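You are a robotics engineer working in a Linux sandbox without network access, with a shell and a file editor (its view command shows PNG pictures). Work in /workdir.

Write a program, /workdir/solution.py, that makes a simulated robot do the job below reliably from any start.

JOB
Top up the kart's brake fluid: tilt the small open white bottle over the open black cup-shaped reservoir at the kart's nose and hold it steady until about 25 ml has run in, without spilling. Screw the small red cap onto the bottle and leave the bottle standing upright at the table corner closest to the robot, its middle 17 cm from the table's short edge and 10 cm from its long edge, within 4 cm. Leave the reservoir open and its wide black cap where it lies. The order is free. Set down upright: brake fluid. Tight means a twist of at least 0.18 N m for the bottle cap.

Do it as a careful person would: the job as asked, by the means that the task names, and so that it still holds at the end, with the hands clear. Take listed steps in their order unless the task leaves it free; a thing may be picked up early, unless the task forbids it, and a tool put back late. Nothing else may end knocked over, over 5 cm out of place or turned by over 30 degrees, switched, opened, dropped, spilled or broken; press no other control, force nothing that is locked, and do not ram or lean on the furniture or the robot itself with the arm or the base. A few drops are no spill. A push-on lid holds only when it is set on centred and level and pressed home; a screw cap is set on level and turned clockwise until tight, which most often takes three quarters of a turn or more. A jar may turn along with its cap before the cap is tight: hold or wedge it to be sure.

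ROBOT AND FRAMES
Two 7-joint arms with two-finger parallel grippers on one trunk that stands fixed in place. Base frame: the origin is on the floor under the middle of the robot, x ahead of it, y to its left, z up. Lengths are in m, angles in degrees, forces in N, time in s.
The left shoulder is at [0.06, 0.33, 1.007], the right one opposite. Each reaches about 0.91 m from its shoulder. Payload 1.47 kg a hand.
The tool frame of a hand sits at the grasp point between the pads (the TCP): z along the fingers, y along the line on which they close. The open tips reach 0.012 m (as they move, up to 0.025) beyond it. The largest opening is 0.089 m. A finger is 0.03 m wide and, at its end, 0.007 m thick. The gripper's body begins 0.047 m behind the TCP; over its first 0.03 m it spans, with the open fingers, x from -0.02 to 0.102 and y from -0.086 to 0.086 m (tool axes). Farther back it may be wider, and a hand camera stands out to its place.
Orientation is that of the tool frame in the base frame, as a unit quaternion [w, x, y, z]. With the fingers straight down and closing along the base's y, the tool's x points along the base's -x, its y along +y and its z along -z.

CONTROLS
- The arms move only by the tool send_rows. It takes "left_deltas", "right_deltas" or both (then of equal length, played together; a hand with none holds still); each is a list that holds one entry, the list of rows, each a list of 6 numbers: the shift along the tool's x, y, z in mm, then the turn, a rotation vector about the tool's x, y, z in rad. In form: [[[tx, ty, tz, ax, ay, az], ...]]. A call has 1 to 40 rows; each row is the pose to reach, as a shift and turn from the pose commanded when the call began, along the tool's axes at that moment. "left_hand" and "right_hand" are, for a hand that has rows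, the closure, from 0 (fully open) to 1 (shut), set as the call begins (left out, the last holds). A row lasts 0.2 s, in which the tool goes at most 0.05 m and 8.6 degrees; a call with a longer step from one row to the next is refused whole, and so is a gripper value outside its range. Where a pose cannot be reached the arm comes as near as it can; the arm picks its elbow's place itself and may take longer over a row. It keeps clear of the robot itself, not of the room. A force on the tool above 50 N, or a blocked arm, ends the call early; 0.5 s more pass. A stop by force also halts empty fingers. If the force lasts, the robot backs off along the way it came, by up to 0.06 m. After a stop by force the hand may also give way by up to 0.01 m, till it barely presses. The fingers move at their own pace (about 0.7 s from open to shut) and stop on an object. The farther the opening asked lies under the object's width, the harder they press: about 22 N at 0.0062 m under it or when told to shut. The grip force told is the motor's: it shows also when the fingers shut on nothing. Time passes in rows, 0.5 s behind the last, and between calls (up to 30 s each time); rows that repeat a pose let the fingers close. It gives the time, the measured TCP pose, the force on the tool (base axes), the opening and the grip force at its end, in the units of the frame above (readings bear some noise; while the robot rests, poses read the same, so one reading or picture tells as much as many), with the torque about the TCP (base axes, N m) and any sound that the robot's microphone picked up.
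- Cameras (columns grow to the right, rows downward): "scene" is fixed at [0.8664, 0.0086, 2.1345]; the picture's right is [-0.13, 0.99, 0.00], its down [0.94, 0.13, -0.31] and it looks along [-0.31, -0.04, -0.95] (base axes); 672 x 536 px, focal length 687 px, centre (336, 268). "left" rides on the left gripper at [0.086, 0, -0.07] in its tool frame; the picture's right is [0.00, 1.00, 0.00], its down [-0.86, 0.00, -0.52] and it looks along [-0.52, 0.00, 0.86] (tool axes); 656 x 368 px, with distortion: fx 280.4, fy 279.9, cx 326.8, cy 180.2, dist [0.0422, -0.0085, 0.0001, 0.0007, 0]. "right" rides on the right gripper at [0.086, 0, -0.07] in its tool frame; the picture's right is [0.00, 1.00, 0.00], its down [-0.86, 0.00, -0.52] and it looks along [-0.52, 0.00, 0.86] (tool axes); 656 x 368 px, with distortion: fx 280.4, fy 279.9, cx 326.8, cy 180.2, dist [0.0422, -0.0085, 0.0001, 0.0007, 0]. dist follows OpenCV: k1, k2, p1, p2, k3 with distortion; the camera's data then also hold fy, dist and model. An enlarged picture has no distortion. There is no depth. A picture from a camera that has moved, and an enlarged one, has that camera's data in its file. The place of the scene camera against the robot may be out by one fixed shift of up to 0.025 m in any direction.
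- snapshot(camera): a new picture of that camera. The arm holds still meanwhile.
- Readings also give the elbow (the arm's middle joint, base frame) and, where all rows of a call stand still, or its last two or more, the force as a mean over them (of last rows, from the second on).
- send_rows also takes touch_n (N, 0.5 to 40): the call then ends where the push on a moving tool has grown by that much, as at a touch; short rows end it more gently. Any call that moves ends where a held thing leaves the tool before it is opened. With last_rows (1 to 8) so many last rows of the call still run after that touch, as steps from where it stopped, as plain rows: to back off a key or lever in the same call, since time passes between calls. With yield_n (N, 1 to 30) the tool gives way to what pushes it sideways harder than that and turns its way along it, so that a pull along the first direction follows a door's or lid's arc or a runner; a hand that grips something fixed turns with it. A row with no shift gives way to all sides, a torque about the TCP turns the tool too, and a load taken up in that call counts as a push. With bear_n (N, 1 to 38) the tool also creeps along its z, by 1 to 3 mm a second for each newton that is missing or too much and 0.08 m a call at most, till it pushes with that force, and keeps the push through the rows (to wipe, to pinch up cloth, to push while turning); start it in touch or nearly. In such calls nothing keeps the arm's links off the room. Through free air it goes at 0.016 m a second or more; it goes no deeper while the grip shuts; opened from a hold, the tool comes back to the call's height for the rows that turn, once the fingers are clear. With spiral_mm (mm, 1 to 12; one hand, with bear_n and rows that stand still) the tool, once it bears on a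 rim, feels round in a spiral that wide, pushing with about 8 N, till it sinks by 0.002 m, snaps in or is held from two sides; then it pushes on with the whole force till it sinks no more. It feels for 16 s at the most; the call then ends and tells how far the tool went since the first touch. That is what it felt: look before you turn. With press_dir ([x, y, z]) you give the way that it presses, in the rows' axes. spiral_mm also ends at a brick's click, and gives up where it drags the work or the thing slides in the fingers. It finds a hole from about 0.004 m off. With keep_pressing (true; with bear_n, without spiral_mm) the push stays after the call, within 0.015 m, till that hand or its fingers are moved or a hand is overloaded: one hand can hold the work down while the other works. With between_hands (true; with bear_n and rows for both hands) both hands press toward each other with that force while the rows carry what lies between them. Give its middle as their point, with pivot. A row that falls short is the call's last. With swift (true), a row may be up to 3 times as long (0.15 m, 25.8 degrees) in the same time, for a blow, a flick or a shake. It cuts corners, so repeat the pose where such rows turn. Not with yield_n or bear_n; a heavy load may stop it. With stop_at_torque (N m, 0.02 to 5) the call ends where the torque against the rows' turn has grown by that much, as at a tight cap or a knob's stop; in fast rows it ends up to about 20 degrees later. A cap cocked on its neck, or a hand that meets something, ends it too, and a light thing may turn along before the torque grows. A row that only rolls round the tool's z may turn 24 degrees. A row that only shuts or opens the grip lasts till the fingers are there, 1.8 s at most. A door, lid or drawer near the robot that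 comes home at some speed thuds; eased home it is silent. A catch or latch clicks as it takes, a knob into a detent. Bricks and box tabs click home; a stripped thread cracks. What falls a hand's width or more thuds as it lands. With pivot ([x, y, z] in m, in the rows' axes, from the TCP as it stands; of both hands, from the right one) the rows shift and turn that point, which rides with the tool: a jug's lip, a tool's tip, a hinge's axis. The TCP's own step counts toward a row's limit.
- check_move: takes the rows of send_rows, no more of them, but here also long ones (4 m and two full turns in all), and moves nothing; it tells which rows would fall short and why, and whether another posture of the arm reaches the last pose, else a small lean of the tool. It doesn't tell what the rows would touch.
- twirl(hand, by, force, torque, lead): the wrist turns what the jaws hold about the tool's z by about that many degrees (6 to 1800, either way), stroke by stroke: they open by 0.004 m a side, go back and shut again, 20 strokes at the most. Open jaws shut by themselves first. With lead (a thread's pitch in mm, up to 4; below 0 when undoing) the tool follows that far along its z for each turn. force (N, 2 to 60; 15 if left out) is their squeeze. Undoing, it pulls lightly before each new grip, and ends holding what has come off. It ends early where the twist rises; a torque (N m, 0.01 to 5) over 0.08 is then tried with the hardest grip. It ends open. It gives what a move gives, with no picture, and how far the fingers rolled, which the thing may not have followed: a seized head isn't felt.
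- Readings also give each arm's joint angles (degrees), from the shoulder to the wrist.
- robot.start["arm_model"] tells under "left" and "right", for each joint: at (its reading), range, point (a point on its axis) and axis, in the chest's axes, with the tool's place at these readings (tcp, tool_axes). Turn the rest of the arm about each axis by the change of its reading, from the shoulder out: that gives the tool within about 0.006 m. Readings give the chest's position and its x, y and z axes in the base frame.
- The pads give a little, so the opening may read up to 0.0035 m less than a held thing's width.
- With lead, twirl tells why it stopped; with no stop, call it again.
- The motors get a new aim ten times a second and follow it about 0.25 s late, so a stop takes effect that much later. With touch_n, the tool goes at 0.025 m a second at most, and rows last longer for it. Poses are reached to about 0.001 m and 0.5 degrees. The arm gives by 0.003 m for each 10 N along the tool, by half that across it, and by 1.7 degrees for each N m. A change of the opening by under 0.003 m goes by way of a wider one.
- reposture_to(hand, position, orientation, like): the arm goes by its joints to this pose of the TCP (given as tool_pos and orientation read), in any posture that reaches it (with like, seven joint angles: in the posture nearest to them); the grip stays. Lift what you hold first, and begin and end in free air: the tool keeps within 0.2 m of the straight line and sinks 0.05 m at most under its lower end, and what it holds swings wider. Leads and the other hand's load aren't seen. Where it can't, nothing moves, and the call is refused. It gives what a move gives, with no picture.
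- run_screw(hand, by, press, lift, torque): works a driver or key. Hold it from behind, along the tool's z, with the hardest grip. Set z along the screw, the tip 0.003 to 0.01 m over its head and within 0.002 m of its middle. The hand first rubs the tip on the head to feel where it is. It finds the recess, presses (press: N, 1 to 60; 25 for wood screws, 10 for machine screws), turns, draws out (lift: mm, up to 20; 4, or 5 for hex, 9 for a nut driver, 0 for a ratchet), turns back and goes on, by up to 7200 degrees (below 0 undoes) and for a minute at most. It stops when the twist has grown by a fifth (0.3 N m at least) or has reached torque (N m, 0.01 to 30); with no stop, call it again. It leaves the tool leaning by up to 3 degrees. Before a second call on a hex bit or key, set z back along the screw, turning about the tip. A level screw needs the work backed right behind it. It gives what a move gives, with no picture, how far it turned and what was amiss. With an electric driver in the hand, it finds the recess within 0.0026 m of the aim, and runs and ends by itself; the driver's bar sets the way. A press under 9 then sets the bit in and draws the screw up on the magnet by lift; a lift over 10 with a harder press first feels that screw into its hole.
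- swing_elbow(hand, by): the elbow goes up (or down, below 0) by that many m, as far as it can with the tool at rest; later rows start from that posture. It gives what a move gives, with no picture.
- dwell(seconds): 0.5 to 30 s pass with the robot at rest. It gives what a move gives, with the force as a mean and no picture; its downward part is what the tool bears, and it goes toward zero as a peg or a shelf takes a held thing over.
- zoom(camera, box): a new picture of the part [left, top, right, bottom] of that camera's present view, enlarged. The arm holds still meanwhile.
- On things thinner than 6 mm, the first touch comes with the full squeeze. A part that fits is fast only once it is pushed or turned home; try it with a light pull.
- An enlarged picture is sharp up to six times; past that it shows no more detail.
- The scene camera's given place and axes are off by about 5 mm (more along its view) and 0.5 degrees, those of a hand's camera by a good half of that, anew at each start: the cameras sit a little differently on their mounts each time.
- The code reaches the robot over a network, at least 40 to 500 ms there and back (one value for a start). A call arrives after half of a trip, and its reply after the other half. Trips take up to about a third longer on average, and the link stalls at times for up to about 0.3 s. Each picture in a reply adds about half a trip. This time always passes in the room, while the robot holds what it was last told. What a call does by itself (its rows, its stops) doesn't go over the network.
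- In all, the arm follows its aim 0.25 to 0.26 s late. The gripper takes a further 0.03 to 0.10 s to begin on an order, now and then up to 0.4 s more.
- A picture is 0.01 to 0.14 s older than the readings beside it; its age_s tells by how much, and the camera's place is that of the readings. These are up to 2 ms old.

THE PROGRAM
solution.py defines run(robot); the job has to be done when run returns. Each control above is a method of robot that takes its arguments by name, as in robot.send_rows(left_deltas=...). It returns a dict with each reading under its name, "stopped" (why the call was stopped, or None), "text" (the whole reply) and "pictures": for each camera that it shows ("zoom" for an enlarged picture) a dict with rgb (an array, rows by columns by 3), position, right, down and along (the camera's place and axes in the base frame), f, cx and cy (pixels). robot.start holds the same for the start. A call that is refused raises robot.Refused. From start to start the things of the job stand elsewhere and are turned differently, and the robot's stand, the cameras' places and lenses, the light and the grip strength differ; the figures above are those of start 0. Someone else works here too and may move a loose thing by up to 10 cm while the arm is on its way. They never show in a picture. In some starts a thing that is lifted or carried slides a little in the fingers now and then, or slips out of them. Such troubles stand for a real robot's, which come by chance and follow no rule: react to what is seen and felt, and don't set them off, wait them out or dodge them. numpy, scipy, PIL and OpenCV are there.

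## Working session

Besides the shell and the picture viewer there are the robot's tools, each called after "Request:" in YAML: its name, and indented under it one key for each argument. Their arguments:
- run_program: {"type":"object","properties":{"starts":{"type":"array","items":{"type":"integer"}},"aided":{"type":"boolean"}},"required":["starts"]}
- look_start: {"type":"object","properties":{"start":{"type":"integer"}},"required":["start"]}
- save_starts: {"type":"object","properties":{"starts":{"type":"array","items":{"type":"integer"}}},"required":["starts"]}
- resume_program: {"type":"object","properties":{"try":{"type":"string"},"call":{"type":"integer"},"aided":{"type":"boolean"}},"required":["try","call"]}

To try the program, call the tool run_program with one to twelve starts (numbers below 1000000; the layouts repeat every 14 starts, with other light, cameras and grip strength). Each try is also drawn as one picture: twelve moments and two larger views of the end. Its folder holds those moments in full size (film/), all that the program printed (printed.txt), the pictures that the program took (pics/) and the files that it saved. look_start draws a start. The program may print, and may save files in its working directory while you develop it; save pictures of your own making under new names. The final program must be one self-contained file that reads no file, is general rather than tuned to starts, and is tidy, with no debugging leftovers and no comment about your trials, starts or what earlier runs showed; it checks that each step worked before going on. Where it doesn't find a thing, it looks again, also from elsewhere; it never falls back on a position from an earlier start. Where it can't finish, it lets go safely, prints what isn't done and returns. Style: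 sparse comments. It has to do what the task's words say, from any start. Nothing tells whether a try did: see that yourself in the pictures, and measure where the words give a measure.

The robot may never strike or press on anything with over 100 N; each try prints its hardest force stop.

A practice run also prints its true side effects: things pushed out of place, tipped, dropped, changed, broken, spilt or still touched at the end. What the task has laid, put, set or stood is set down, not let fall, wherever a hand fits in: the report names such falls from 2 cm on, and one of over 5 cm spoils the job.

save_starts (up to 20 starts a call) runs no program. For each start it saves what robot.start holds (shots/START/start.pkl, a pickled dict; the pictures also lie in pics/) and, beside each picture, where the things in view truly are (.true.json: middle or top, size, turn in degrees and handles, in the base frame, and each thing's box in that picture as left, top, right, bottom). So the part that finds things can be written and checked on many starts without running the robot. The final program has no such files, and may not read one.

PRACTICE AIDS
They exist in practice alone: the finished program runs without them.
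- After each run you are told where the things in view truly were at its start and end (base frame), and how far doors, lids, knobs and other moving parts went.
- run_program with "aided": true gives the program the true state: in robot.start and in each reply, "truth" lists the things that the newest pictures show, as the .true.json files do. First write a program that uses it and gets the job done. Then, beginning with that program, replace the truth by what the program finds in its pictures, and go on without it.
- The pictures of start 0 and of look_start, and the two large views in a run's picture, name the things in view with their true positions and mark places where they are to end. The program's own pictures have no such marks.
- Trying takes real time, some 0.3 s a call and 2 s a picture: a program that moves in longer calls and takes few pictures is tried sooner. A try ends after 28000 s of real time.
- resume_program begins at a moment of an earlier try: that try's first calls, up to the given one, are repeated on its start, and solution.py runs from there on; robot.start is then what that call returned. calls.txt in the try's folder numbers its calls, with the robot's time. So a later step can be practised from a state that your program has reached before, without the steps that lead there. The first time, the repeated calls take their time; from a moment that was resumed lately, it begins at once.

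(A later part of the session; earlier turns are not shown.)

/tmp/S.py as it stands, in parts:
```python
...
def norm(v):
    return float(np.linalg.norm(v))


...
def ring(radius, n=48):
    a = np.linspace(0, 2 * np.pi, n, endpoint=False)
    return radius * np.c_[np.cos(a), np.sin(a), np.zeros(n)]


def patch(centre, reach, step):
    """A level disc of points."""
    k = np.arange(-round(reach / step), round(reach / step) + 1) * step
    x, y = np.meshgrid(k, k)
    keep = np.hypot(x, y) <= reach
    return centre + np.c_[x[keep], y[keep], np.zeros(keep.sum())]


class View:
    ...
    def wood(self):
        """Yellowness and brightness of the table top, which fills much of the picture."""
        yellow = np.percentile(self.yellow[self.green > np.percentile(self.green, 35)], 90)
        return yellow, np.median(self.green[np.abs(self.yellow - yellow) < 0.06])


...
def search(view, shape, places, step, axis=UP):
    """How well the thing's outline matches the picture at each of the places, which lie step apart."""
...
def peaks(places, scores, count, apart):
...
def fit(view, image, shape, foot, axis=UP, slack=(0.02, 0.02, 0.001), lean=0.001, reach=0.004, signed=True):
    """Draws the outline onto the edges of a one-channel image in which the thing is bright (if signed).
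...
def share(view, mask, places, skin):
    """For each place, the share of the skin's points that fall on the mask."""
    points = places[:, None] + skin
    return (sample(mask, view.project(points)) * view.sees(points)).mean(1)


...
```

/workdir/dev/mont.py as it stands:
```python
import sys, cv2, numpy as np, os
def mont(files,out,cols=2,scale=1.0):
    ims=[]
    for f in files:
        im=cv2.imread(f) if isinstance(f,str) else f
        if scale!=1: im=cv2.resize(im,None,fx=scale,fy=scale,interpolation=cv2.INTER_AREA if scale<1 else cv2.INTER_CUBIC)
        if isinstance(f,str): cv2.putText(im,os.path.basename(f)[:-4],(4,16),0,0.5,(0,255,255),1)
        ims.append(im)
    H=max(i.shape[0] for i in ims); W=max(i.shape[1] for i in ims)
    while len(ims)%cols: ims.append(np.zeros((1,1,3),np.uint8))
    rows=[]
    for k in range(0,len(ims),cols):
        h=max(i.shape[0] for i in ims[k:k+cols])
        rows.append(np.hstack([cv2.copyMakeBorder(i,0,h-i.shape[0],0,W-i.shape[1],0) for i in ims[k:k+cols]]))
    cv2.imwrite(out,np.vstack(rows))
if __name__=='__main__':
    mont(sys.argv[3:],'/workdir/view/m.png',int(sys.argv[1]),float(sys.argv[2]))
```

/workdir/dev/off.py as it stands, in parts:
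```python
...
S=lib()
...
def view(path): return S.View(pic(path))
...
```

```bash
cd /workdir && ls runs; ls runs/014_start11 runs/014_start11/pics; cat runs/014_start11/printed.txt | cut -c1-260; cat runs/014_start11/calls.txt | cut -c1-150 | head -50
```

```text
002_start9
003_start0
004_start0
005_start0
006_start0
007_start0
008_start0
009_start0
010_start0
014_start1
014_start11
014_start9
runs/014_start11:
calls.txt
film
film.png
pics
printed.txt
solution.py

runs/014_start11/pics:
000_left.json
000_left.png
000_right.json
000_right.png
000_scene.json
000_scene.png
003_scene.json
003_scene.png
008_left.json
008_left.png
011_left.json
011_left.png
016_scene.json
016_scene.png
018_left.json
018_left.png
021_left.json
021_left.png
026_scene.json
026_scene.png
028_left.json
028_left.png
031_left.json
031_left.png
036_scene.json
036_scene.png
038_left.json
038_left.png
041_left.json
041_left.png
046_scene.json
046_scene.png
048_left.json
048_left.png
051_left.json
051_left.png
056_scene.json
056_scene.png
1 t1.8 survey reposture_to R [0.3306, -0.2815, 1.2444] q[8, -35, -15, 107, 25, 104, -120] F[-0.1, 0.1, 0.1] T[0.04, -0.03, 0.02] op0.0889/0.0
2 t3.6 survey reposture_to R [0.4197, -0.3602, 1.3195] q[-37, -32, -5, 115, 67, 94, -84] F[-0.5, -0.7, 0.0] T[0.0, -0.01, 0.03] op0.0889/0.1
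3 t3.6 scene snapshot scene TRUE bottle [0.451, -0.01, 0.98] y-144.0 t0
     find_reservoir -> [array([0.6312, 0.1538, 1.182 ]), array([0.6242, 0.0754, 1.182 ]), array([ 0.7408, -0.1675,  1.182 ])]  (1.5s)
     find_bottle -> Fit(foot=array([ 0.4502, -0.0073,  0.9201]), axis=array([-0.0001, -0.    ,  1.    ]), quality=0.9232804232804233)  (1.4s)
4 t9.1 survey reposture_to L [0.4262, 0.3697, 1.2378] q[-21, -37, 29, 118, -33, 77, 131] F[0.9, -0.3, -0.1] T[0.0, 0.0, 0.02] op0.0885/0.1
5 t11.2 survey reposture_to L [0.4401, 0.0395, 1.1996] q[17, -33, 30, 137, -86, 39, 110] F[0.5, 0.2, 0.7] T[0.02, 0.01, 0.03] op0.0885/0.0
6 t13.1 grasp_bottle send_rows L [0.3258, 0.0317, 1.0893] q[30, -51, 31, 161, -99, 28, 130] F[0.3, -0.3, 0.2] T[-0.01, 0.0, 0.02] op0.0885/0.0
7 t13.1 left_view snapshot left TRUE bottle [0.451, -0.01, 0.98] y-144.0 t0; le cap [0.53, 0.021, 0.929] y-45.0 t0
     find_bottle -> Fit(foot=array([ 0.4484, -0.0081,  0.9179]), axis=array([-0.0001, -0.0001,  1.    ]), quality=0.796394830791168)  (0.4s)
8 t15.6 grasp_bottle send_rows L [0.3621, 0.0171, 0.9769] q[23, -23, 45, 161, -118, 52, 159] F[0.0, -0.8, 0.4] T[-0.03, 0.03, -0.02] op0.0885/0.2
9 t15.6 left_view snapshot left TRUE bottle [0.451, -0.01, 0.98] y-144.0 t0; le cap [0.53, 0.021, 0.929] y-45.0 t0
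     find_bottle -> None  (0.5s)
10 t17.7 grasp_bottle send_rows L [0.3326, 0.0265, 0.9773] q[26, -30, 47, 164, -111, 49, 157] F[-0.5, -0.3, 0.0] T[0.05, -0.04, 0.02] op0.0885/0.0
11 t19.5 grasp_bottle send_rows L [0.3331, 0.0265, 1.0919] q[31, -48, 30, 160, -100, 30, 131] F[0.7, -0.3, 0.6] T[0.01, 0.01, 0.01] op0.0885/0.1
12 t21.4 grasp_bottle send_rows L [0.4413, 0.0406, 1.2001] q[18, -33, 29, 137, -86, 39, 110] F[-0.4, -0.7, -0.6] T[0.02, 0.0, -0.03] op0.0885/0.0
13 t21.4 scene snapshot scene TRUE bottle [0.451, -0.01, 0.98] y-144.0 t0; le cap [0.53, 0.021, 0.929] y-45.0 t0
     find_bottle -> Fit(foot=array([ 0.4502, -0.0073,  0.9201]), axis=array([-0.0001, -0.    ,  1.    ]), quality=0.9259259259259259)  (1.6s)
14 t25.2 grasp_bottle send_rows L [0.3256, 0.0302, 1.0885] q[31, -50, 32, 161, -98, 30, 131] F[-0.6, -0.3, 0.0] T[0.03, 0.01, 0.01] op0.0885/0.1
15 t25.2 left_view snapshot left TRUE bottle [0.451, -0.01, 0.98] y-144.0 t0; le cap [0.53, 0.021, 0.929] y-45.0 t0
     find_bottle -> Fit(foot=array([ 0.4484, -0.008 ,  0.9177]), axis=array([-0.0001, -0.0001,  1.    ]), quality=0.7976342334322543)  (0.3s)
16 t27.6 grasp_bottle send_rows L [0.3622, 0.0176, 0.976] q[23, -23, 44, 161, -119, 52, 158] F[0.7, 0.0, -0.3] T[0.03, -0.06, -0.01] op0.0885/0.0
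17 t27.6 left_view snapshot left TRUE bottle [0.451, -0.01, 0.98] y-144.0 t0; le cap [0.53, 0.021, 0.929] y-45.0 t0
     find_bottle -> None  (0.5s)
18 t29.8 grasp_bottle send_rows L [0.3331, 0.0276, 0.976] q[28, -29, 45, 165, -111, 49, 156] F[0.1, 0.7, -0.3] T[-0.01, 0.0, 0.0] op0.0885/0.2
19 t31.5 grasp_bottle send_rows L [0.334, 0.0266, 1.0908] q[31, -48, 30, 160, -101, 30, 131] F[-0.8, 0.6, 0.2] T[0.02, -0.03, -0.01] op0.0885/0.0
20 t33.5 grasp_bottle send_rows L [0.4398, 0.0415, 1.1994] q[20, -33, 28, 138, -88, 40, 111] F[-0.2, -0.4, 0.1] T[0.0, -0.03, 0.01] op0.0885/0.0
21 t33.5 scene snapshot scene TRUE bottle [0.451, -0.01, 0.98] y-144.0 t0; le cap [0.53, 0.021, 0.929] y-45.0 t0
     find_bottle -> Fit(foot=array([ 0.4502, -0.0073,  0.9201]), axis=array([-0.0001, -0.    ,  1.    ]), quality=0.9206349206349206)  (1.5s)
22 t37.3 grasp_bottle send_rows L [0.3248, 0.0302, 1.0894] q[31, -51, 31, 161, -98, 30, 129] F[0.6, -0.3, 0.3] T[0.0, -0.01, 0.0] op0.0885/0.1
23 t37.3 left_view snapshot left TRUE bottle [0.451, -0.01, 0.98] y-144.0 t0; le cap [0.53, 0.021, 0.929] y-45.0 t0
     find_bottle -> Fit(foot=array([ 0.4483, -0.0077,  0.9179]), axis=array([-0.0001, -0.0001,  1.    ]), quality=0.8043478260869565)  (0.4s)
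24 t39.7 grasp_bottle send_rows L [0.3622, 0.0181, 0.9758] q[24, -23, 43, 161, -119, 51, 159] F[-0.6, 0.9, 0.2] T[0.0, 0.02, -0.02] op0.0885/0.0
25 t39.7 left_view snapshot left TRUE bottle [0.451, -0.01, 0.98] y-144.0 t0; le cap [0.53, 0.021, 0.929] y-45.0 t0
     find_bottle -> None  (0.6s)
26 t41.8 grasp_bottle send_rows L [0.3336, 0.0269, 0.9759] q[27, -30, 45, 165, -112, 49, 157] F[0.1, -0.1, 0.5] T[0.03, 0.02, 0.05] op0.0885/0.0
27 t43.5 grasp_bottle send_rows L [0.3346, 0.0275, 1.091] q[31, -48, 29, 160, -101, 30, 131] F[-0.3, -0.8, -0.6] T[0.0, 0.03, 0.01] op0.0885/0.2
28 t45.5 grasp_bottle send_rows L [0.4394, 0.0402, 1.2001] q[19, -33, 28, 138, -87, 40, 110] F[0.1, -0.2, 0.6] T[-0.02, -0.02, 0.02] op0.0885/0.1
29 t45.5 scene snapshot scene TRUE bottle [0.451, -0.01, 0.98] y-144.0 t0; le cap [0.53, 0.021, 0.929] y-45.0 t0
     find_bottle -> Fit(foot=array([ 0.4502, -0.0073,  0.9201]), axis=array([-0.0001, -0.    ,  1.    ]), quality=0.9232804232804233)  (1.4s)
30 t49.3 grasp_bottle send_rows L [0.3262, 0.0299, 1.0896] q[31, -50, 31, 161, -98, 31, 129] F[1.0, -0.6, 0.1] T[0.01, -0.02, 0.02] op0.0885/0.1
31 t49.3 left_view snapshot left TRUE bottle [0.451, -0.01, 0.98] y-144.0 t0; le cap [0.53, 0.021, 0.929] y-45.0 t0
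     find_bottle -> Fit(foot=array([ 0.448 , -0.0079,  0.918 ]), axis=array([-0.0001, -0.0001,  1.    ]), quality=0.8125)  (0.3s)
32 t51.8 grasp_bottle send_rows L [0.3613, 0.0175, 0.9765] q[24, -23, 43, 161, -118, 52, 158] F[-0.9, 0.6, -0.1] T[-0.01, 0.03, 0.0] op0.0885/0.0
33 t51.8 left_view snapshot left TRUE bottle [0.451, -0.01, 0.98] y-144.0 t0; le cap [0.53, 0.021, 0.929] y-45.0 t0
     find_bottle -> None  (0.5s)
34 t54.0 grasp_bottle send_rows L [0.3325, 0.0269, 0.9755] q[28, -29, 46, 165, -111, 49, 157] F[1.2, 0.3, 0.4] T[-0.02, 0.0, 0.02] op0.0885/0.1
35 t55.7 grasp_bottle send_rows L [0.3328, 0.0264, 1.0903] q[31, -48, 30, 160, -100, 30, 131] F[0.5, 0.3, 1.0] T[0.02, -0.01, 0.01] op0.0885/0.0
36 t57.6 grasp_bottle send_rows L [0.4404, 0.0403, 1.1992] q[20, -33, 28, 138, -88, 40, 111] F[0.1, 0.5, 0.1] T[0.0, 0.0, 0.02] op0.0885/0.1
37 t57.6 scene snapshot scene TRUE bottle [0.451, -0.01, 0.98] y-144.0 t0; le cap [0.53, 0.021, 0.929] y-45.0 t0
     find_bottle -> Fit(foot=array([ 0.4502, -0.0073,  0.9201]), axis=array([-0.0001, -0.    ,  1.    ]), quality=0.9281575755590681)  (1.6s)
38 t61.5 grasp_bottle send_rows L [0.3251, 0.0306, 1.0906] q[32, -50, 30, 161, -97, 30, 128] F[-0.1, 0.2, -0.3] T[0.02, -0.02, -0.02] op0.0885/0.0
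39 t61.5 left_view snapshot left TRUE bottle [0.451, -0.01, 0.98] y-144.0 t0; le cap [0.53, 0.021, 0.929] y-45.0 t0
     find_bottle -> Fit(foot=array([ 0.4486, -0.0081,  0.9179]), axis=array([-0.0001, -0.0001,  1.    ]), quality=0.8043478260869565)  (0.3s)
40 t64.0 grasp_bottle send_rows L [0.3621, 0.0175, 0.9764] q[24, -22, 43, 161, -119, 52, 158] F[0.2, 0.1, -0.4] T[-0.01, -0.01, 0.02] op0.0885/0.1
41 t64.0 left_view snapshot left TRUE bottle [0.451, -0.01, 0.98] y-144.0 t0; le cap [0.53, 0.021, 0.929] y-45.0 t0
     find_bottle -> None  (0.5s)
42 t65.9 grasp_bottle send_rows L [0.3335, 0.0267, 0.9759] q[28, -29, 46, 165, -112, 50, 157] F[0.0, 0.6, -0.5] T[0.02, -0.02, -0.01] op0.0885/0.1
43 t67.7 grasp_bottle send_rows L [0.3343, 0.027, 1.09] q[32, -48, 30, 160, -101, 31, 132] F[0.5, -0.5, -1.0] T[-0.03, 0.04, -0.04] op0.0885/0.1
44 t69.6 grasp_bottle send_rows L [0.4395, 0.0384, 1.2004] q[20, -33, 28, 137, -87, 40, 110] F[1.2, 0.5, -0.3] T[-0.01, 0.01, 0.01] op0.0885/0.1
45 t69.6 scene snapshot scene TRUE bottle [0.451, -0.01, 0.98] y-144.0 t0; le cap [0.53, 0.021, 0.929] y-45.0 t0
     find_bottle -> Fit(foot=array([ 0.4502, -0.0073,  0.9201]), axis=array([-0.0001, -0.    ,  1.    ]), quality=0.917989417989418)  (1.5s)
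Traceback (most recent call last):
  File "solution.py", line 847, in run
    Job(robot).work()
    ~~~~~~~~~~~~~~~^^
  File "solution.py", line 842, in work
    self.top_up()
    ~~~~~~~~~~~^^
  File "solution.py", line 740, in top_up
    self.grasp_bottle(0.056)
    ~~~~~~~~~~~~~~~~~^^^^^^^
  File "solution.py", line 645, in grasp_bottle
    raise Failed("the bottle does not stay where it was seen")
<run_path>.Failed: the bottle does not stay where it was seen
1 1.8 s reposture_to
2 3.6 s reposture_to
3 3.8 s snapshot
4 9.1 s reposture_to
5 11.2 s reposture_to
6 13.1 s send_rows
7 13.3 s snapshot
8 15.6 s send_rows
9 15.8 s snapshot
10 17.7 s send_rows
11 19.5 s send_rows
12 21.4 s send_rows
13 21.6 s snapshot
14 25.2 s send_rows
15 25.5 s snapshot
16 27.6 s send_rows
17 27.8 s snapshot
18 29.8 s send_rows
19 31.5 s send_rows
20 33.5 s send_rows
21 33.7 s snapshot
22 37.3 s send_rows
23 37.5 s snapshot
24 39.7 s send_rows
25 39.9 s snapshot
26 41.8 s send_rows
27 43.5 s send_rows
28 45.5 s send_rows
29 45.7 s snapshot
30 49.3 s send_rows
31 49.6 s snapshot
32 51.8 s send_rows
33 52.0 s snapshot
34 54.0 s send_rows
35 55.7 s send_rows
36 57.6 s send_rows
37 57.9 s snapshot
38 61.5 s send_rows
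39 61.8 s snapshot
40 64.0 s send_rows
41 64.1 s snapshot
42 65.9 s send_rows
43 67.7 s send_rows
44 69.6 s send_rows
45 69.8 s snapshot
```

```bash
cd /workdir && cat runs/014_start1/printed.txt | cut -c1-250
```

```text
1 t2.4 survey reposture_to R [0.3616, -0.3211, 1.2436] q[-51, -37, 17, 104, 35, 108, 73] F[-0.2, -0.3, 0.4] T[0.01, -0.02, 0.01] op0.089/0.1
2 t5.0 survey reposture_to R [0.3934, -0.3272, 1.2792] q[-42, -35, 5, 110, 50, 100, -5] F[-0.1, 0.2, -0.7] T[-0.03, 0.0, 0.02] op0.089/0.0
3 t7.5 survey reposture_to R [0.4196, -0.3603, 1.32] q[-37, -32, -5, 115, 67, 94, -84] F[0.4, 0.1, -0.7] T[0.01, 0.03, 0.0] op0.089/0.1
4 t7.5 scene snapshot scene TRUE bottle [0.601, -0.116, 0.98] y147.0 t0
     find_reservoir -> [array([0.6391, 0.1775, 1.182 ]), array([0.3809, 0.0122, 1.182 ]), array([ 0.7498, -0.0165,  1.182 ])]  (1.4s)
     find_bottle -> Fit(foot=array([ 0.6096, -0.0908,  0.9201]), axis=array([-0.    , -0.0001,  1.    ]), quality=0.8881721210755864)  (1.3s)
5 t12.8 survey reposture_to L [0.4161, 0.3814, 1.2409] q[-25, -38, 30, 118, -32, 78, 129] F[0.1, -0.4, 0.4] T[0.01, -0.01, 0.04] op0.0885/0.1
6 t14.9 survey reposture_to L [0.4401, 0.04, 1.1993] q[17, -34, 30, 138, -87, 39, 110] F[-0.2, -0.6, 0.3] T[-0.04, -0.04, -0.03] op0.0885/0.0
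7 t16.9 grasp_bottle send_rows L [0.4825, -0.0616, 1.0897] q[14, -7, 40, 131, -118, 46, 137] F[0.0, -0.1, 0.1] T[0.03, 0.01, 0.01] op0.0885/0.0
8 t16.9 left_view snapshot left TRUE bottle [0.601, -0.116, 0.98] y147.0 t0; le cap [0.53, 0.021, 0.929] y-45.0 t0
     find_bottle -> Fit(foot=array([ 0.6026, -0.1152,  0.9213]), axis=array([0.    , 0.0001, 1.    ]), quality=0.8488770009158318)  (0.2s)
9 t19.4 grasp_bottle send_rows L [0.5154, -0.0937, 0.9757] q[17, 18, 40, 128, -134, 63, 145] F[-1.3, 0.8, 0.0] T[0.0, 0.0, 0.0] op0.0885/0.1
10 t19.4 left_view snapshot left TRUE bottle [0.601, -0.116, 0.98] y147.0 t0; le cap [0.53, 0.021, 0.929] y-45.0 t0
     find_bottle -> Fit(foot=array([ 0.601 , -0.1149,  0.9211]), axis=array([0.    , 0.0001, 1.    ]), quality=0.757016190304335)  (0.3s)
11 t22.2 grasp_bottle send_rows L [0.6015, -0.1126, 0.9762] q[16, 29, 36, 112, -141, 57, 140] F[-0.5, -0.1, -0.6] T[0.02, -0.03, -0.03] op0.0885/0.1
12 t22.2 left_view snapshot left TRUE bottle [0.601, -0.116, 0.98] y147.0 t0; le cap [0.53, 0.021, 0.929] y-45.0 t0
     find_bottle -> Fit(foot=array([ 0.6024, -0.1155,  0.9208]), axis=array([0.0001, 0.0004, 1.    ]), quality=0.899073254452741)  (0.2s)
13 t24.8 grasp_bottle send_rows L [0.601, -0.1129, 0.9766] q[16, 29, 36, 112, -141, 57, 140] F[0.6, 0.9, -0.3] T[0.0, 0.01, 0.03] op0.0594/23.2
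14 t24.8 left_view snapshot left TRUE bottle [0.603, -0.113, 0.98] y148.0 t0; le cap [0.53, 0.021, 0.929] y-45.0 t0
     check_bottle -> Fit(foot=array([ 0.6038, -0.113 ,  0.9208]), axis=array([0.0001, 0.0031, 1.    ]), quality=0.8965161039125692) held (array([-0.0553, -0.0006,  0.0077]), array([ 0.996 , -0.0037, -0.0892])) squint 0.0000 (0.1s)
15 t27.1 lift_bottle send_rows L [0.5634, -0.1021, 1.002] q[15, 20, 38, 119, -136, 57, 141] F[0.0, 0.3, -2.3] T[-0.02, 0.02, -0.01] op0.0594/23.0
16 t27.1 left_view snapshot left TRUE bottle [0.565, -0.102, 1.006] y148.0 t0; le cap [0.53, 0.021, 0.929] y-45.0 t0
     check_bottle -> Fit(foot=array([ 0.566 , -0.1026,  0.9467]), axis=array([-0.0012,  0.0036,  1.    ]), quality=0.8473100640031792) held (array([-0.0548, -0.0002,  0.0075]), array([ 0.9959, -0.0038, -0.0906])) squint -0.0008 (0.1s)
17 t30.3 lift_bottle send_rows L [0.4404, 0.0423, 1.1994] q[15, -34, 31, 138, -86, 37, 111] F[-0.6, -0.4, -2.1] T[-0.03, 0.02, 0.01] op0.0586/21.7
18 t32.9 top_up send_rows L [0.6016, 0.2704, 1.2855] q[2, -22, 4, 121, -99, 18, 103] F[1.0, -0.4, -1.5] T[0.01, 0.03, -0.05] op0.0577/20.0
19 t36.1 watch_reservoir send_rows R [0.5675, 0.0457, 1.3131] q[-35, -6, 61, 94, 62, 39, -65] F[-0.4, -0.6, 0.8] T[0.03, -0.02, 0.02] op0.089/0.0
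20 t36.1 watch_reservoir snapshot right TRUE bottle [0.601, 0.27, 1.288] y167.0 t2; le cap [0.53, 0.021, 0.929] y-45.0 t0
     find_reservoir -> [array([0.6291, 0.1515, 1.182 ]), array([0.6531, 0.1195, 1.182 ]), array([0.6211, 0.1215, 1.182 ])]  (0.1s)
21 t36.1 watch_reservoir zoom right
     liquid_depth -> (np.float64(0.027000000000000062), np.float32(0.71164435))  (0.0s)
     watch_reservoir -> [268, 168, 388, 244] rim [0.6317 0.1563 1.1778] err [0.0074 0.0212 0.    ] goal [ 0.476  -0.1846  0.92  ] (0.3s)
22 t43.1 pour dwell 
     spill_tilt -> 73.27252319012858  (0.0s)
23 t43.1 left_view snapshot left TRUE bottle [0.601, 0.27, 1.288] y167.0 t2; le cap [0.53, 0.021, 0.929] y-45.0 t0
     check_bottle -> Fit(foot=array([0.6046, 0.2703, 1.2287]), axis=array([-0.0384, -0.0004,  0.9993]), quality=0.7771289624364158) held (array([-0.0563,  0.0007,  0.0082]), array([ 0.9922, -0.0071, -0.1242])) squint -0.0008 (0.1s)
24 t43.1 gauge zoom right
     liquid_depth -> (np.float64(0.02720000000000006), np.float32(0.7027328))  (0.0s)
     liquid_depth -> (np.float64(0.02720000000000008), np.float32(0.7027328))  (0.0s)
     gauge -> 43.1 POURED -0.0 tilt 2.2 (0.0s)
25 t48.5 pour send_rows L [0.6149, 0.222, 1.2173] q[3, -15, 17, 124, -107, 40, 45] F[0.3, 0.9, -0.9] T[-0.03, 0.02, -0.02] op0.0577/20.0
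26 t48.5 left_view snapshot left TRUE bottle [0.613, 0.223, 1.217] y-177.0 t74; le cap [0.53, 0.021, 0.929] y-45.0 t0
     check_bottle -> Fit(foot=array([0.6043, 0.2779, 1.1991]), axis=array([ 0.176 , -0.9424,  0.2844]), quality=0.7413107062757271) held (array([-0.0591,  0.0015,  0.0087]), array([ 0.9891, -0.004 , -0.1475])) squint -0.0008 (0.1s)
27 t48.5 gauge zoom right
     liquid_depth -> (np.float64(0.027100000000000096), np.float32(0.7101876))  (0.0s)
     gauge -> 48.5 POURED 0.2 tilt 73.5 (0.0s)
28 t50.8 pour send_rows L [0.6178, 0.2224, 1.2342] q[3, -15, 17, 122, -103, 41, 40] F[0.3, 0.6, -1.4] T[0.0, 0.02, 0.0] op0.0577/20.8
29 t50.8 gauge zoom right
     liquid_depth -> (np.float64(0.027100000000000114), np.float32(0.72706014))  (0.0s)
     gauge -> 50.8 POURED 0.2 tilt 74.4 (0.0s)
30 t52.4 pour send_rows L [0.6181, 0.2222, 1.2286] q[3, -15, 17, 122, -104, 41, 39] F[1.4, -0.2, -1.5] T[-0.03, -0.01, 0.01] op0.0577/20.3
31 t52.4 gauge zoom right
     liquid_depth -> (np.float64(0.02710000000000013), np.float32(0.7454214))  (0.0s)
     gauge -> 52.4 POURED 0.2 tilt 75.9 (0.0s)
32 t54.1 pour send_rows L [0.6177, 0.2235, 1.2227] q[3, -14, 18, 123, -105, 42, 40] F[0.2, 0.2, -1.5] T[-0.01, -0.03, -0.01] op0.0577/20.7
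33 t54.1 gauge zoom right
     liquid_depth -> (np.float64(0.027200000000000148), np.float32(0.74904853))  (0.0s)
     gauge -> 54.1 POURED -0.0 tilt 76.8 (0.0s)
34 t55.8 pour send_rows L [0.6161, 0.2217, 1.2166] q[3, -14, 18, 124, -106, 42, 40] F[0.0, -0.4, -2.0] T[-0.02, 0.01, -0.03] op0.0577/19.8
35 t55.8 gauge zoom right
     liquid_depth -> (np.float64(0.028000000000000167), np.float32(0.761573))  (0.0s)
     gauge -> 55.8 POURED -1.8 tilt 78.0 (0.0s)
36 t57.4 pour send_rows L [0.6175, 0.2234, 1.2116] q[3, -14, 18, 124, -106, 42, 39] F[-0.3, 0.8, -1.0] T[-0.05, 0.0, 0.02] op0.0577/20.2
37 t57.4 gauge zoom right
     liquid_depth -> (np.float64(0.027000000000000184), np.float32(0.72670686))  (0.0s)
     gauge -> 57.4 POURED 0.5 tilt 79.5 (0.0s)
38 t59.0 pour send_rows L [0.6177, 0.2224, 1.2123] q[3, -14, 18, 124, -107, 43, 38] F[-0.4, 0.6, -2.0] T[-0.05, -0.02, -0.02] op0.0577/20.4
39 t59.0 gauge zoom right
     liquid_depth -> (np.float64(0.024700000000000194), np.float32(0.7486424))  (0.0s)
     gauge -> 59.0 POURED 5.7 tilt 80.5 (0.0s)
40 t60.7 pour send_rows L [0.6176, 0.2223, 1.2115] q[3, -14, 18, 124, -108, 43, 39] F[0.7, -0.3, -1.1] T[-0.01, -0.02, -0.03] op0.0577/20.4
41 t60.7 gauge zoom right
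     liquid_depth -> (np.float64(0.022500000000000207), np.float32(0.72379243))  (0.0s)
     gauge -> 60.7 POURED 10.8 tilt 80.9 (0.0s)
42 t62.3 pour send_rows L [0.6185, 0.2228, 1.2112] q[2, -14, 18, 124, -108, 42, 38] F[-0.3, -0.4, -2.0] T[0.01, -0.01, -0.02] op0.0577/20.2
43 t62.3 gauge zoom right
     liquid_depth -> (np.float64(0.020200000000000218), np.float32(0.7262461))  (0.0s)
     gauge -> 62.3 POURED 16.0 tilt 81.9 (0.0s)
44 t63.7 pour send_rows L [0.6176, 0.2228, 1.2106] q[3, -14, 18, 124, -107, 43, 38] F[0.2, -0.8, -1.4] T[-0.01, -0.01, 0.0] op0.0577/19.8
45 t63.7 gauge zoom right
     liquid_depth -> (np.float64(0.018800000000000233), np.float32(0.7153424))  (0.0s)
     gauge -> 63.7 POURED 19.2 tilt 81.9 (0.0s)
46 t65.2 pour send_rows L [0.6166, 0.2225, 1.2106] q[3, -14, 18, 124, -107, 43, 38] F[0.1, -0.2, -1.2] T[-0.04, 0.02, 0.0] op0.0577/20.2
47 t65.2 gauge zoom right
     liquid_depth -> (np.float64(0.01770000000000025), np.float32(0.73846644))  (0.0s)
     gauge -> 65.2 POURED 21.8 tilt 81.9 (0.0s)
48 t66.7 pour send_rows L [0.6177, 0.2215, 1.2102] q[3, -14, 18, 124, -108, 44, 38] F[0.2, -0.3, -1.1] T[-0.01, -0.02, 0.01] op0.0577/20.2
49 t66.7 gauge zoom right
     liquid_depth -> (np.float64(0.016800000000000266), np.float32(0.70969397))  (0.0s)
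     gauge -> 66.7 POURED 23.8 tilt 82.4 (0.0s)
50 t68.7 pour send_rows L [0.619, 0.221, 1.2429] q[3, -15, 16, 120, -100, 39, 39] F[0.4, -0.4, -1.8] T[-0.02, 0.02, -0.01] op0.0577/20.0
51 t70.5 pour dwell 
52 t70.5 gauge zoom right
     liquid_depth -> (np.float64(0.014700000000000279), np.float32(0.7238252))  (0.0s)
     gauge -> 70.5 POURED 28.6 tilt 72.0 (0.0s)
53 t74.6 pour send_rows L [0.624, 0.1898, 1.2516] q[6, -14, 14, 116, -92, 33, 87] F[0.0, -0.7, -0.6] T[0.02, 0.0, 0.01] op0.0577/20.4
54 t76.4 top_up send_rows L [0.6017, 0.2722, 1.2823] q[2, -22, 4, 121, -99, 18, 103] F[-0.3, 0.1, -1.8] T[0.04, -0.02, -0.03] op0.0577/19.5
55 t79.6 top_up send_rows R [0.4223, -0.3602, 1.3193] q[-38, -32, -4, 115, 67, 95, -84] F[0.1, 0.4, -0.3] T[-0.02, 0.01, -0.04] op0.089/0.0
56 t82.2 top_up send_rows L [0.4397, 0.0375, 1.2016] q[14, -34, 32, 137, -86, 38, 111] F[-0.2, -0.5, -1.3] T[0.04, 0.04, 0.0] op0.0577/20.3
57 t84.8 stand_bottle send_rows L [0.4763, -0.185, 1.039] q[15, 17, 47, 117, -131, 49, 134] F[0.3, -0.4, -2.0] T[0.02, -0.04, 0.02] op0.0577/20.8
58 t84.8 left_view snapshot left TRUE bottle [0.473, -0.183, 1.03] y127.0 t2; le cap [0.53, 0.021, 0.929] y-45.0 t0
     check_bottle -> Fit(foot=array([ 0.4723, -0.1822,  0.9713]), axis=array([ 0.0239, -0.0197,  0.9995]), quality=0.8456140350877193) held (array([-0.0677, -0.0002,  0.0051]), array([ 0.9933, -0.0018, -0.1157])) squint -0.0008 (1.0s)
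59 t87.6 stand_bottle send_rows L [0.478, -0.1827, 0.9931] q[17, 22, 45, 120, -138, 57, 139] F[-0.7, 1.4, -2.0] T[-0.03, -0.04, -0.02] op0.0577/20.7
60 t89.5 stand_bottle send_rows L [0.4788, -0.1847, 0.9888] q[18, 23, 45, 120, -139, 57, 139] F[0.0, -0.3, -0.3] T[0.02, -0.07, 0.03] op0.0577/20.5 STOP[stopped in row 5 (left hand): the force on the tool changed by as much as was asked; the commande
61 t90.9 release_bottle send_rows L [0.4798, -0.1847, 0.9887] q[18, 23, 45, 119, -139, 57, 139] F[1.1, 0.1, 0.0] T[-0.02, -0.04, 0.0] op0.0883/0.1
62 t92.7 release_bottle send_rows L [0.3732, -0.1298, 0.9865] q[18, 3, 52, 139, -127, 59, 148] F[-0.4, -0.3, 0.5] T[-0.01, 0.0, 0.03] op0.0883/0.1
63 t95.1 fetch_cap reposture_to R [0.42, -0.3001, 1.2001] q[7, -17, -1, 95, 0, 102, -145] F[-0.5, 0.3, -0.4] T[0.0, -0.01, -0.01] op0.089/0.1
64 t95.1 scene snapshot scene TRUE bottle [0.475, -0.183, 0.98] y127.0 t0; le cap [0.53, 0.021, 0.929] y-45.0 t0
     find_cap -> Fit(foot=array([0.532 , 0.0273, 0.92  ]), axis=array([ 0., -0.,  1.]), quality=1.0)  (0.0s)
65 t98.3 fetch_cap send_rows R [0.4768, -0.0149, 1.0886] q[22, 10, 17, 86, -3, 85, -133] F[1.2, -0.5, 0.1] T[0.02, 0.03, 0.0] op0.0582/0.0
66 t98.3 fetch_cap snapshot right TRUE bottle [0.475, -0.183, 0.98] y127.0 t0; le cap [0.53, 0.021, 0.929] y-45.0 t0
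     find_cap -> Fit(foot=array([0.5342, 0.0223, 0.9196]), axis=array([-0., -0.,  1.]), quality=1.0)  (0.0s)
67 t100.6 fetch_cap send_rows R [0.5348, 0.0236, 1.0107] q[24, 24, 16, 79, -7, 78, -132] F[-0.2, -0.2, -0.2] T[-0.03, 0.0, 0.0] op0.0582/0.0
68 t100.6 fetch_cap snapshot right TRUE bottle [0.475, -0.183, 0.98] y127.0 t0; le cap [0.53, 0.021, 0.929] y-45.0 t0
     find_cap -> Fit(foot=array([0.5333, 0.0225, 0.9189]), axis=array([-0.,  0.,  1.]), quality=1.0)  (0.0s)
69 t102.5 fetch_cap send_rows R [0.5323, 0.0196, 0.9704] q[23, 24, 17, 86, -7, 71, -131] F[0.3, -0.8, -0.2] T[-0.01, 0.02, 0.02] op0.0582/0.1
70 t102.5 fetch_cap snapshot right TRUE bottle [0.475, -0.183, 0.98] y127.0 t0; le cap [0.53, 0.021, 0.929] y-45.0 t0
     find_cap -> Fit(foot=array([0.5331, 0.0221, 0.9185]), axis=array([ 0., -0.,  1.]), quality=0.9404972630749237)  (0.0s)
71 t104.7 fetch_cap send_rows R [0.5342, 0.0214, 0.9476] q[24, 25, 16, 87, -8, 69, -130] F[0.5, 1.0, 1.1] T[-0.02, 0.01, 0.02] op0.0582/0.2
72 t106.5 fetch_cap send_rows R [0.5341, 0.0217, 0.9489] q[24, 25, 16, 87, -8, 69, -130] F[-0.4, 0.1, 0.0] T[0.04, -0.02, 0.0] op0.0345/23.3
73 t108.5 fetch_cap send_rows R [0.4754, -0.0151, 1.0901] q[21, 10, 18, 86, -3, 86, -133] F[0.2, -1.2, 0.1] T[0.05, -0.02, 0.02] op0.0345/22.7
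74 t110.5 close_bottle send_rows R [0.4773, -0.1843, 1.1171] q[10, -6, 8, 99, 1, 87, -134] F[0.1, 0.6, -0.1] T[0.01, 0.03, 0.02] op0.0345/22.6
75 t111.7 grasp_bottle send_rows L [0.3963, -0.1434, 0.9724] q[19, 12, 50, 136, -133, 64, 148] F[-0.6, 0.7, -0.3] T[0.02, -0.02, 0.03] op0.0883/0.1
76 t111.7 left_view snapshot left TRUE bottle [0.475, -0.183, 0.98] y127.0 t0; le cap [0.474, -0.183, 1.098] y-62.0 t0
     find_bottle -> Fit(foot=array([ 0.4754, -0.1827,  0.921 ]), axis=array([-0.,  0.,  1.]), quality=0.7515206565955603)  (0.4s)
77 t114.5 grasp_bottle send_rows L [0.4743, -0.182, 0.9731] q[19, 25, 44, 121, -141, 62, 142] F[-0.6, 1.3, -0.6] T[0.02, -0.01, -0.01] op0.0883/0.1
78 t114.5 left_view snapshot left TRUE bottle [0.475, -0.183, 0.98] y127.0 t0; le cap [0.474, -0.183, 1.098] y-62.0 t0
     find_bottle -> Fit(foot=array([ 0.4763, -0.1836,  0.9206]), axis=array([0.0002, 0.0002, 1.    ]), quality=0.9010080908359647)  (0.2s)
79 t117.1 grasp_bottle send_rows L [0.4739, -0.182, 0.9732] q[19, 25, 44, 121, -141, 62, 142] F[0.0, -0.6, 0.5] T[0.03, 0.02, 0.0] op0.0579/22.9
80 t117.1 left_view snapshot left TRUE bottle [0.476, -0.183, 0.98] y127.0 t0; le cap [0.474, -0.183, 1.098] y-62.0 t0
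     check_bottle -> Fit(foot=array([ 0.4761, -0.1834,  0.9207]), axis=array([0.0033, 0.0029, 1.    ]), quality=0.9102830577195109) held (array([-0.0521,  0.0004,  0.0071]), array([ 0.9965, -0.007 , -0.0834])) squint -0.0008 (0.1s)
81 t117.1 left_view snapshot left TRUE bottle [0.476, -0.183, 0.98] y127.0 t0; le cap [0.474, -0.183, 1.098] y-62.0 t0
     check_bottle -> Fit(foot=array([ 0.4762, -0.1834,  0.9207]), axis=array([0.0031, 0.0029, 1.    ]), quality=0.9092212407706888) held (array([-0.0521,  0.0004,  0.0071]), array([ 0.9965, -0.007 , -0.0835])) squint -0.0008 (0.1s)
82 t119.5 seat_cap send_rows R [0.4757, -0.1835, 1.0778] q[10, -8, 8, 107, 1, 80, -134] F[0.3, -0.2, 0.0] T[0.02, 0.02, 0.02] op0.0345/22.5
83 t122.0 seat_cap send_rows R [0.4765, -0.1818, 1.0782] q[1, -8, 17, 107, 2, 80, 44] F[-1.2, -0.3, -0.2] T[-0.03, 0.02, -0.02] op0.0345/22.6
84 t122.0 left_view snapshot left TRUE bottle [0.475, -0.183, 0.98] y127.0 t0; le cap [0.48, -0.183, 1.059] y118.0 t0
     see_cap -> Fit(foot=array([ 0.4821, -0.1847,  1.0501]), axis=array([0.002 , 0.0071, 1.    ]), quality=0.8809523809523809)  (0.1s)
85 t125.0 seat_cap send_rows R [0.4736, -0.1819, 1.0781] q[12, -8, 7, 107, 1, 81, -134] F[-0.3, -0.6, -0.7] T[-0.01, -0.03, -0.01] op0.0345/22.5
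86 t125.0 left_view snapshot left TRUE bottle [0.476, -0.183, 0.98] y127.0 t0; le cap [0.471, -0.18, 1.059] y-59.0 t0
     see_cap -> Fit(foot=array([ 0.4727, -0.181 ,  1.0503]), axis=array([-0.0059,  0.0064,  1.    ]), quality=1.0)  (0.1s)
87 t126.5 seat_cap send_rows R [0.4789, -0.1845, 1.071] q[12, -7, 7, 107, 1, 80, -134] F[0.7, -0.8, 0.7] T[0.05, -0.01, -0.01] op0.0345/21.6
88 t126.5 left_view snapshot left TRUE bottle [0.475, -0.183, 0.98] y127.0 t0; le cap [0.475, -0.183, 1.052] y-59.0 t0
     see_cap -> Fit(foot=array([ 0.4777, -0.1837,  1.0428]), axis=array([-0.0068,  0.0047,  1.    ]), quality=1.0)  (0.1s)
89 t127.9 seat_cap send_rows R [0.4771, -0.1847, 1.0723] q[12, -8, 7, 108, 1, 79, -135] F[-0.4, -0.2, -0.3] T[0.02, -0.02, 0.01] op0.0345/22.6
90 t127.9 left_view snapshot left TRUE bottle [0.476, -0.183, 0.98] y127.0 t0; le cap [0.474, -0.182, 1.053] y-59.0 t0
     see_cap -> Fit(foot=array([ 0.4757, -0.1835,  1.0443]), axis=array([-0.0106, -0.0003,  0.9999]), quality=1.0)  (0.1s)
91 t129.9 seat_cap send_rows R [0.4771, -0.1841, 1.0683] q[12, -8, 7, 109, 1, 79, -135] F[0.1, -0.7, 0.7] T[0.02, 0.0, 0.01] op0.0345/22.0 STOP[stopped in row 4 (right hand): the force on the tool changed by as much as was asked; the commanded pose n
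Traceback (most recent call last):
  File "solution.py", line 847, in run
    Job(robot).work()
    ~~~~~~~~~~~~~~~^^
  File "solution.py", line 843, in work
    self.close_bottle()
    ~~~~~~~~~~~~~~~~~^^
  File "solution.py", line 834, in close_bottle
    self.tighten(self.seat_cap())
                 ~~~~~~~~~~~~~^^
  File "solution.py", line 873, in g
    t = _time.process_time(); r = f(*a, **k)
                                  ~^^^^^^^^^
  File "solution.py", line 805, in seat_cap
    raise Failed("the cap does not go over the neck")
<run_path>.Failed: the cap does not go over the neck
```

```bash
cd /workdir && ls runs/014_start1/pics | grep png | tr '\n' ' '; python3 dev/mont.py 2 1 runs/014_start11/pics/008_left.png runs/014_start11/pics/011_left.png runs/014_start11/pics/003_scene.png runs/014_start11/pics/000_left.png
```

```text
000_left.png 000_right.png 000_scene.png 005_scene.png 010_left.png 013_left.png 015_left.png 018_left.png 020_left.png 026_right.png 027_zoom.png 030_left.png 031_zoom.png 034_left.png 035_zoom.png 037_zoom.png 039_zoom.png 042_zoom.png 044_zoom.png 046_zoom.png 048_zoom.png 051_zoom.png 053_zoom.png 055_zoom.png 058_zoom.png 060_zoom.png 064_zoom.png 072_left.png 080_scene.png 082_right.png 085_right.png 087_right.png 094_left.png 097_left.png 099_left.png 100_left.png 104_left.png 106_left.png 108_left.png 110_left.png 
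```

View /workdir/view/m.png

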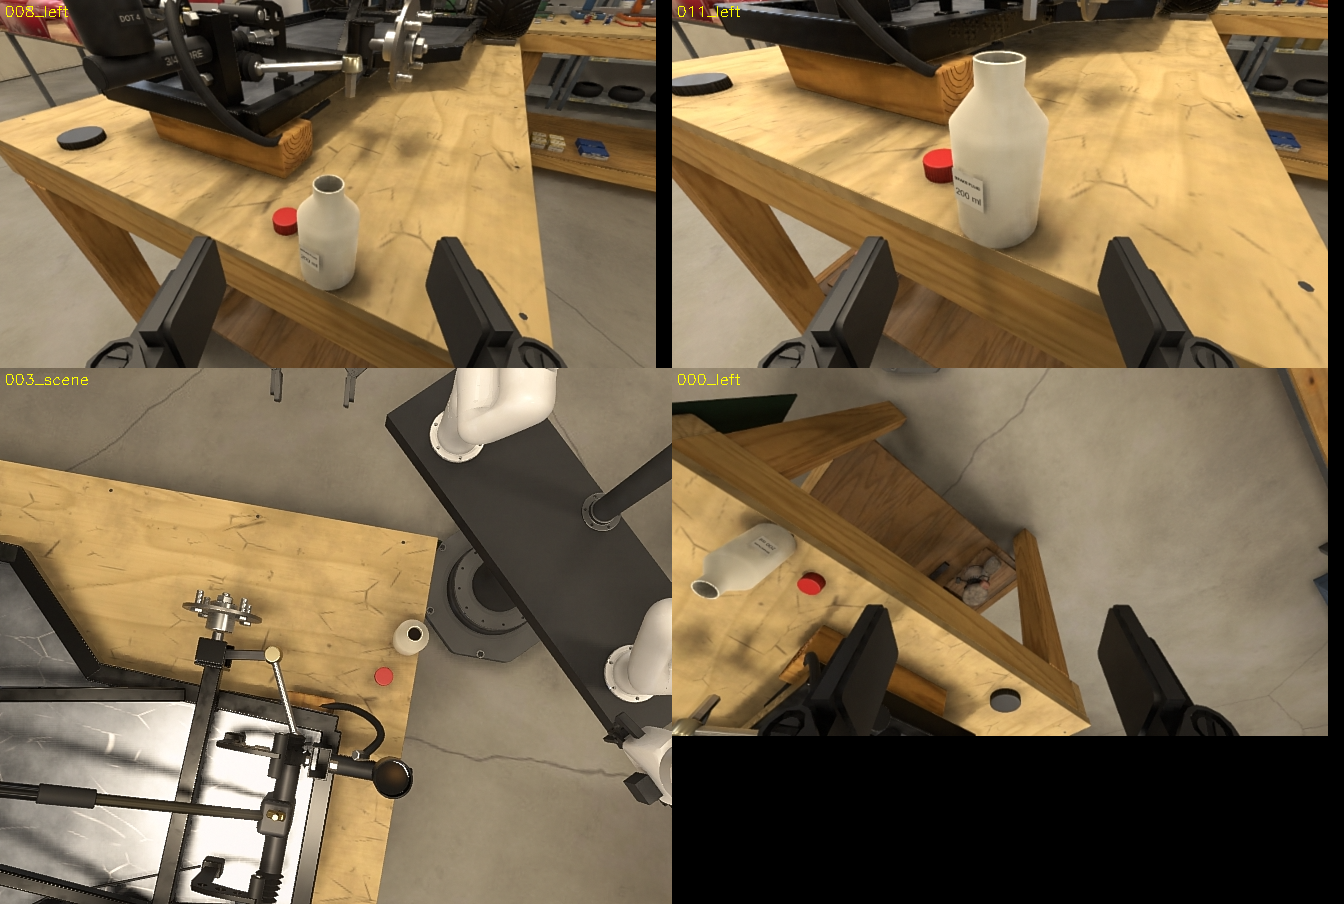

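```bash
cd /workdir && cat > dev/t9.py <<'E'
from off import *
v=view('/workdir/runs/014_start11/pics/011_left.png')
c=np.array([0.4484,-0.0081,0.92])
print(v.wood())
places=S.patch(c,0.13,0.003); step=0.003
yellow,green=v.wood()
pale=S.share(v,(v.yellow<yellow-0.14)&(v.green>green-0.7),places,S.ring(0.022,12)+S.UP*0.092)
places,pale=places[pale>0.4],pale[pale>0.4]
print(len(places))
sc=S.search(v,S.BOTTLE,places,step)
tot=sc+0.2*pale
for p in S.peaks(places,tot,5,0.01):
    i=np.argmin(np.linalg.norm(places-p,axis=1))
    print(p,sc[i],pale[i],S.fit(v,v.white,S.BOTTLE,p))
print(S.fit(v,v.white,S.BOTTLE,c))
i=np.argmin(np.linalg.norm(places-c,axis=1)); print(places[i],sc[i],pale[i])
E
cd dev && python3 t9.py
```

```text
(np.float32(0.5652482), np.float32(4.6860886))
2540
[ 0.4244 -0.0021  0.92  ] 0.24055986070795005 1.0 Fit(foot=array([ 0.4267, -0.0017,  0.9189]), axis=array([-0., -0.,  1.]), quality=0.29243664022990395)
[ 0.4484 -0.0081  0.92  ] 0.2798887530998632 0.80187273 Fit(foot=array([ 0.451 , -0.009 ,  0.9188]), axis=array([-0.    , -0.0001,  1.    ]), quality=0.6380862960968895)
[0.4514 0.0879 0.92  ] 0.20884982830961402 0.9129316 Fit(foot=array([0.4551, 0.0892, 0.9192]), axis=array([-0., -0.,  1.]), quality=0.3783705027397656)
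[ 0.4364 -0.0081  0.92  ] 0.21555443544195296 0.8333333 Fit(foot=array([ 0.4343, -0.0075,  0.9211]), axis=array([ 0., -0.,  1.]), quality=0.3655451877959101)
[0.4394 0.1029 0.92  ] 0.21944955160987642 0.6666667 Fit(foot=array([0.441 , 0.1017, 0.9196]), axis=array([-0., -0.,  1.]), quality=0.22060293671197576)
Fit(foot=array([ 0.451 , -0.009 ,  0.9188]), axis=array([-0.    , -0.0001,  1.    ]), quality=0.6380862960968895)
[ 0.4484 -0.0081  0.92  ] 0.2798887530998632 0.80187273
```

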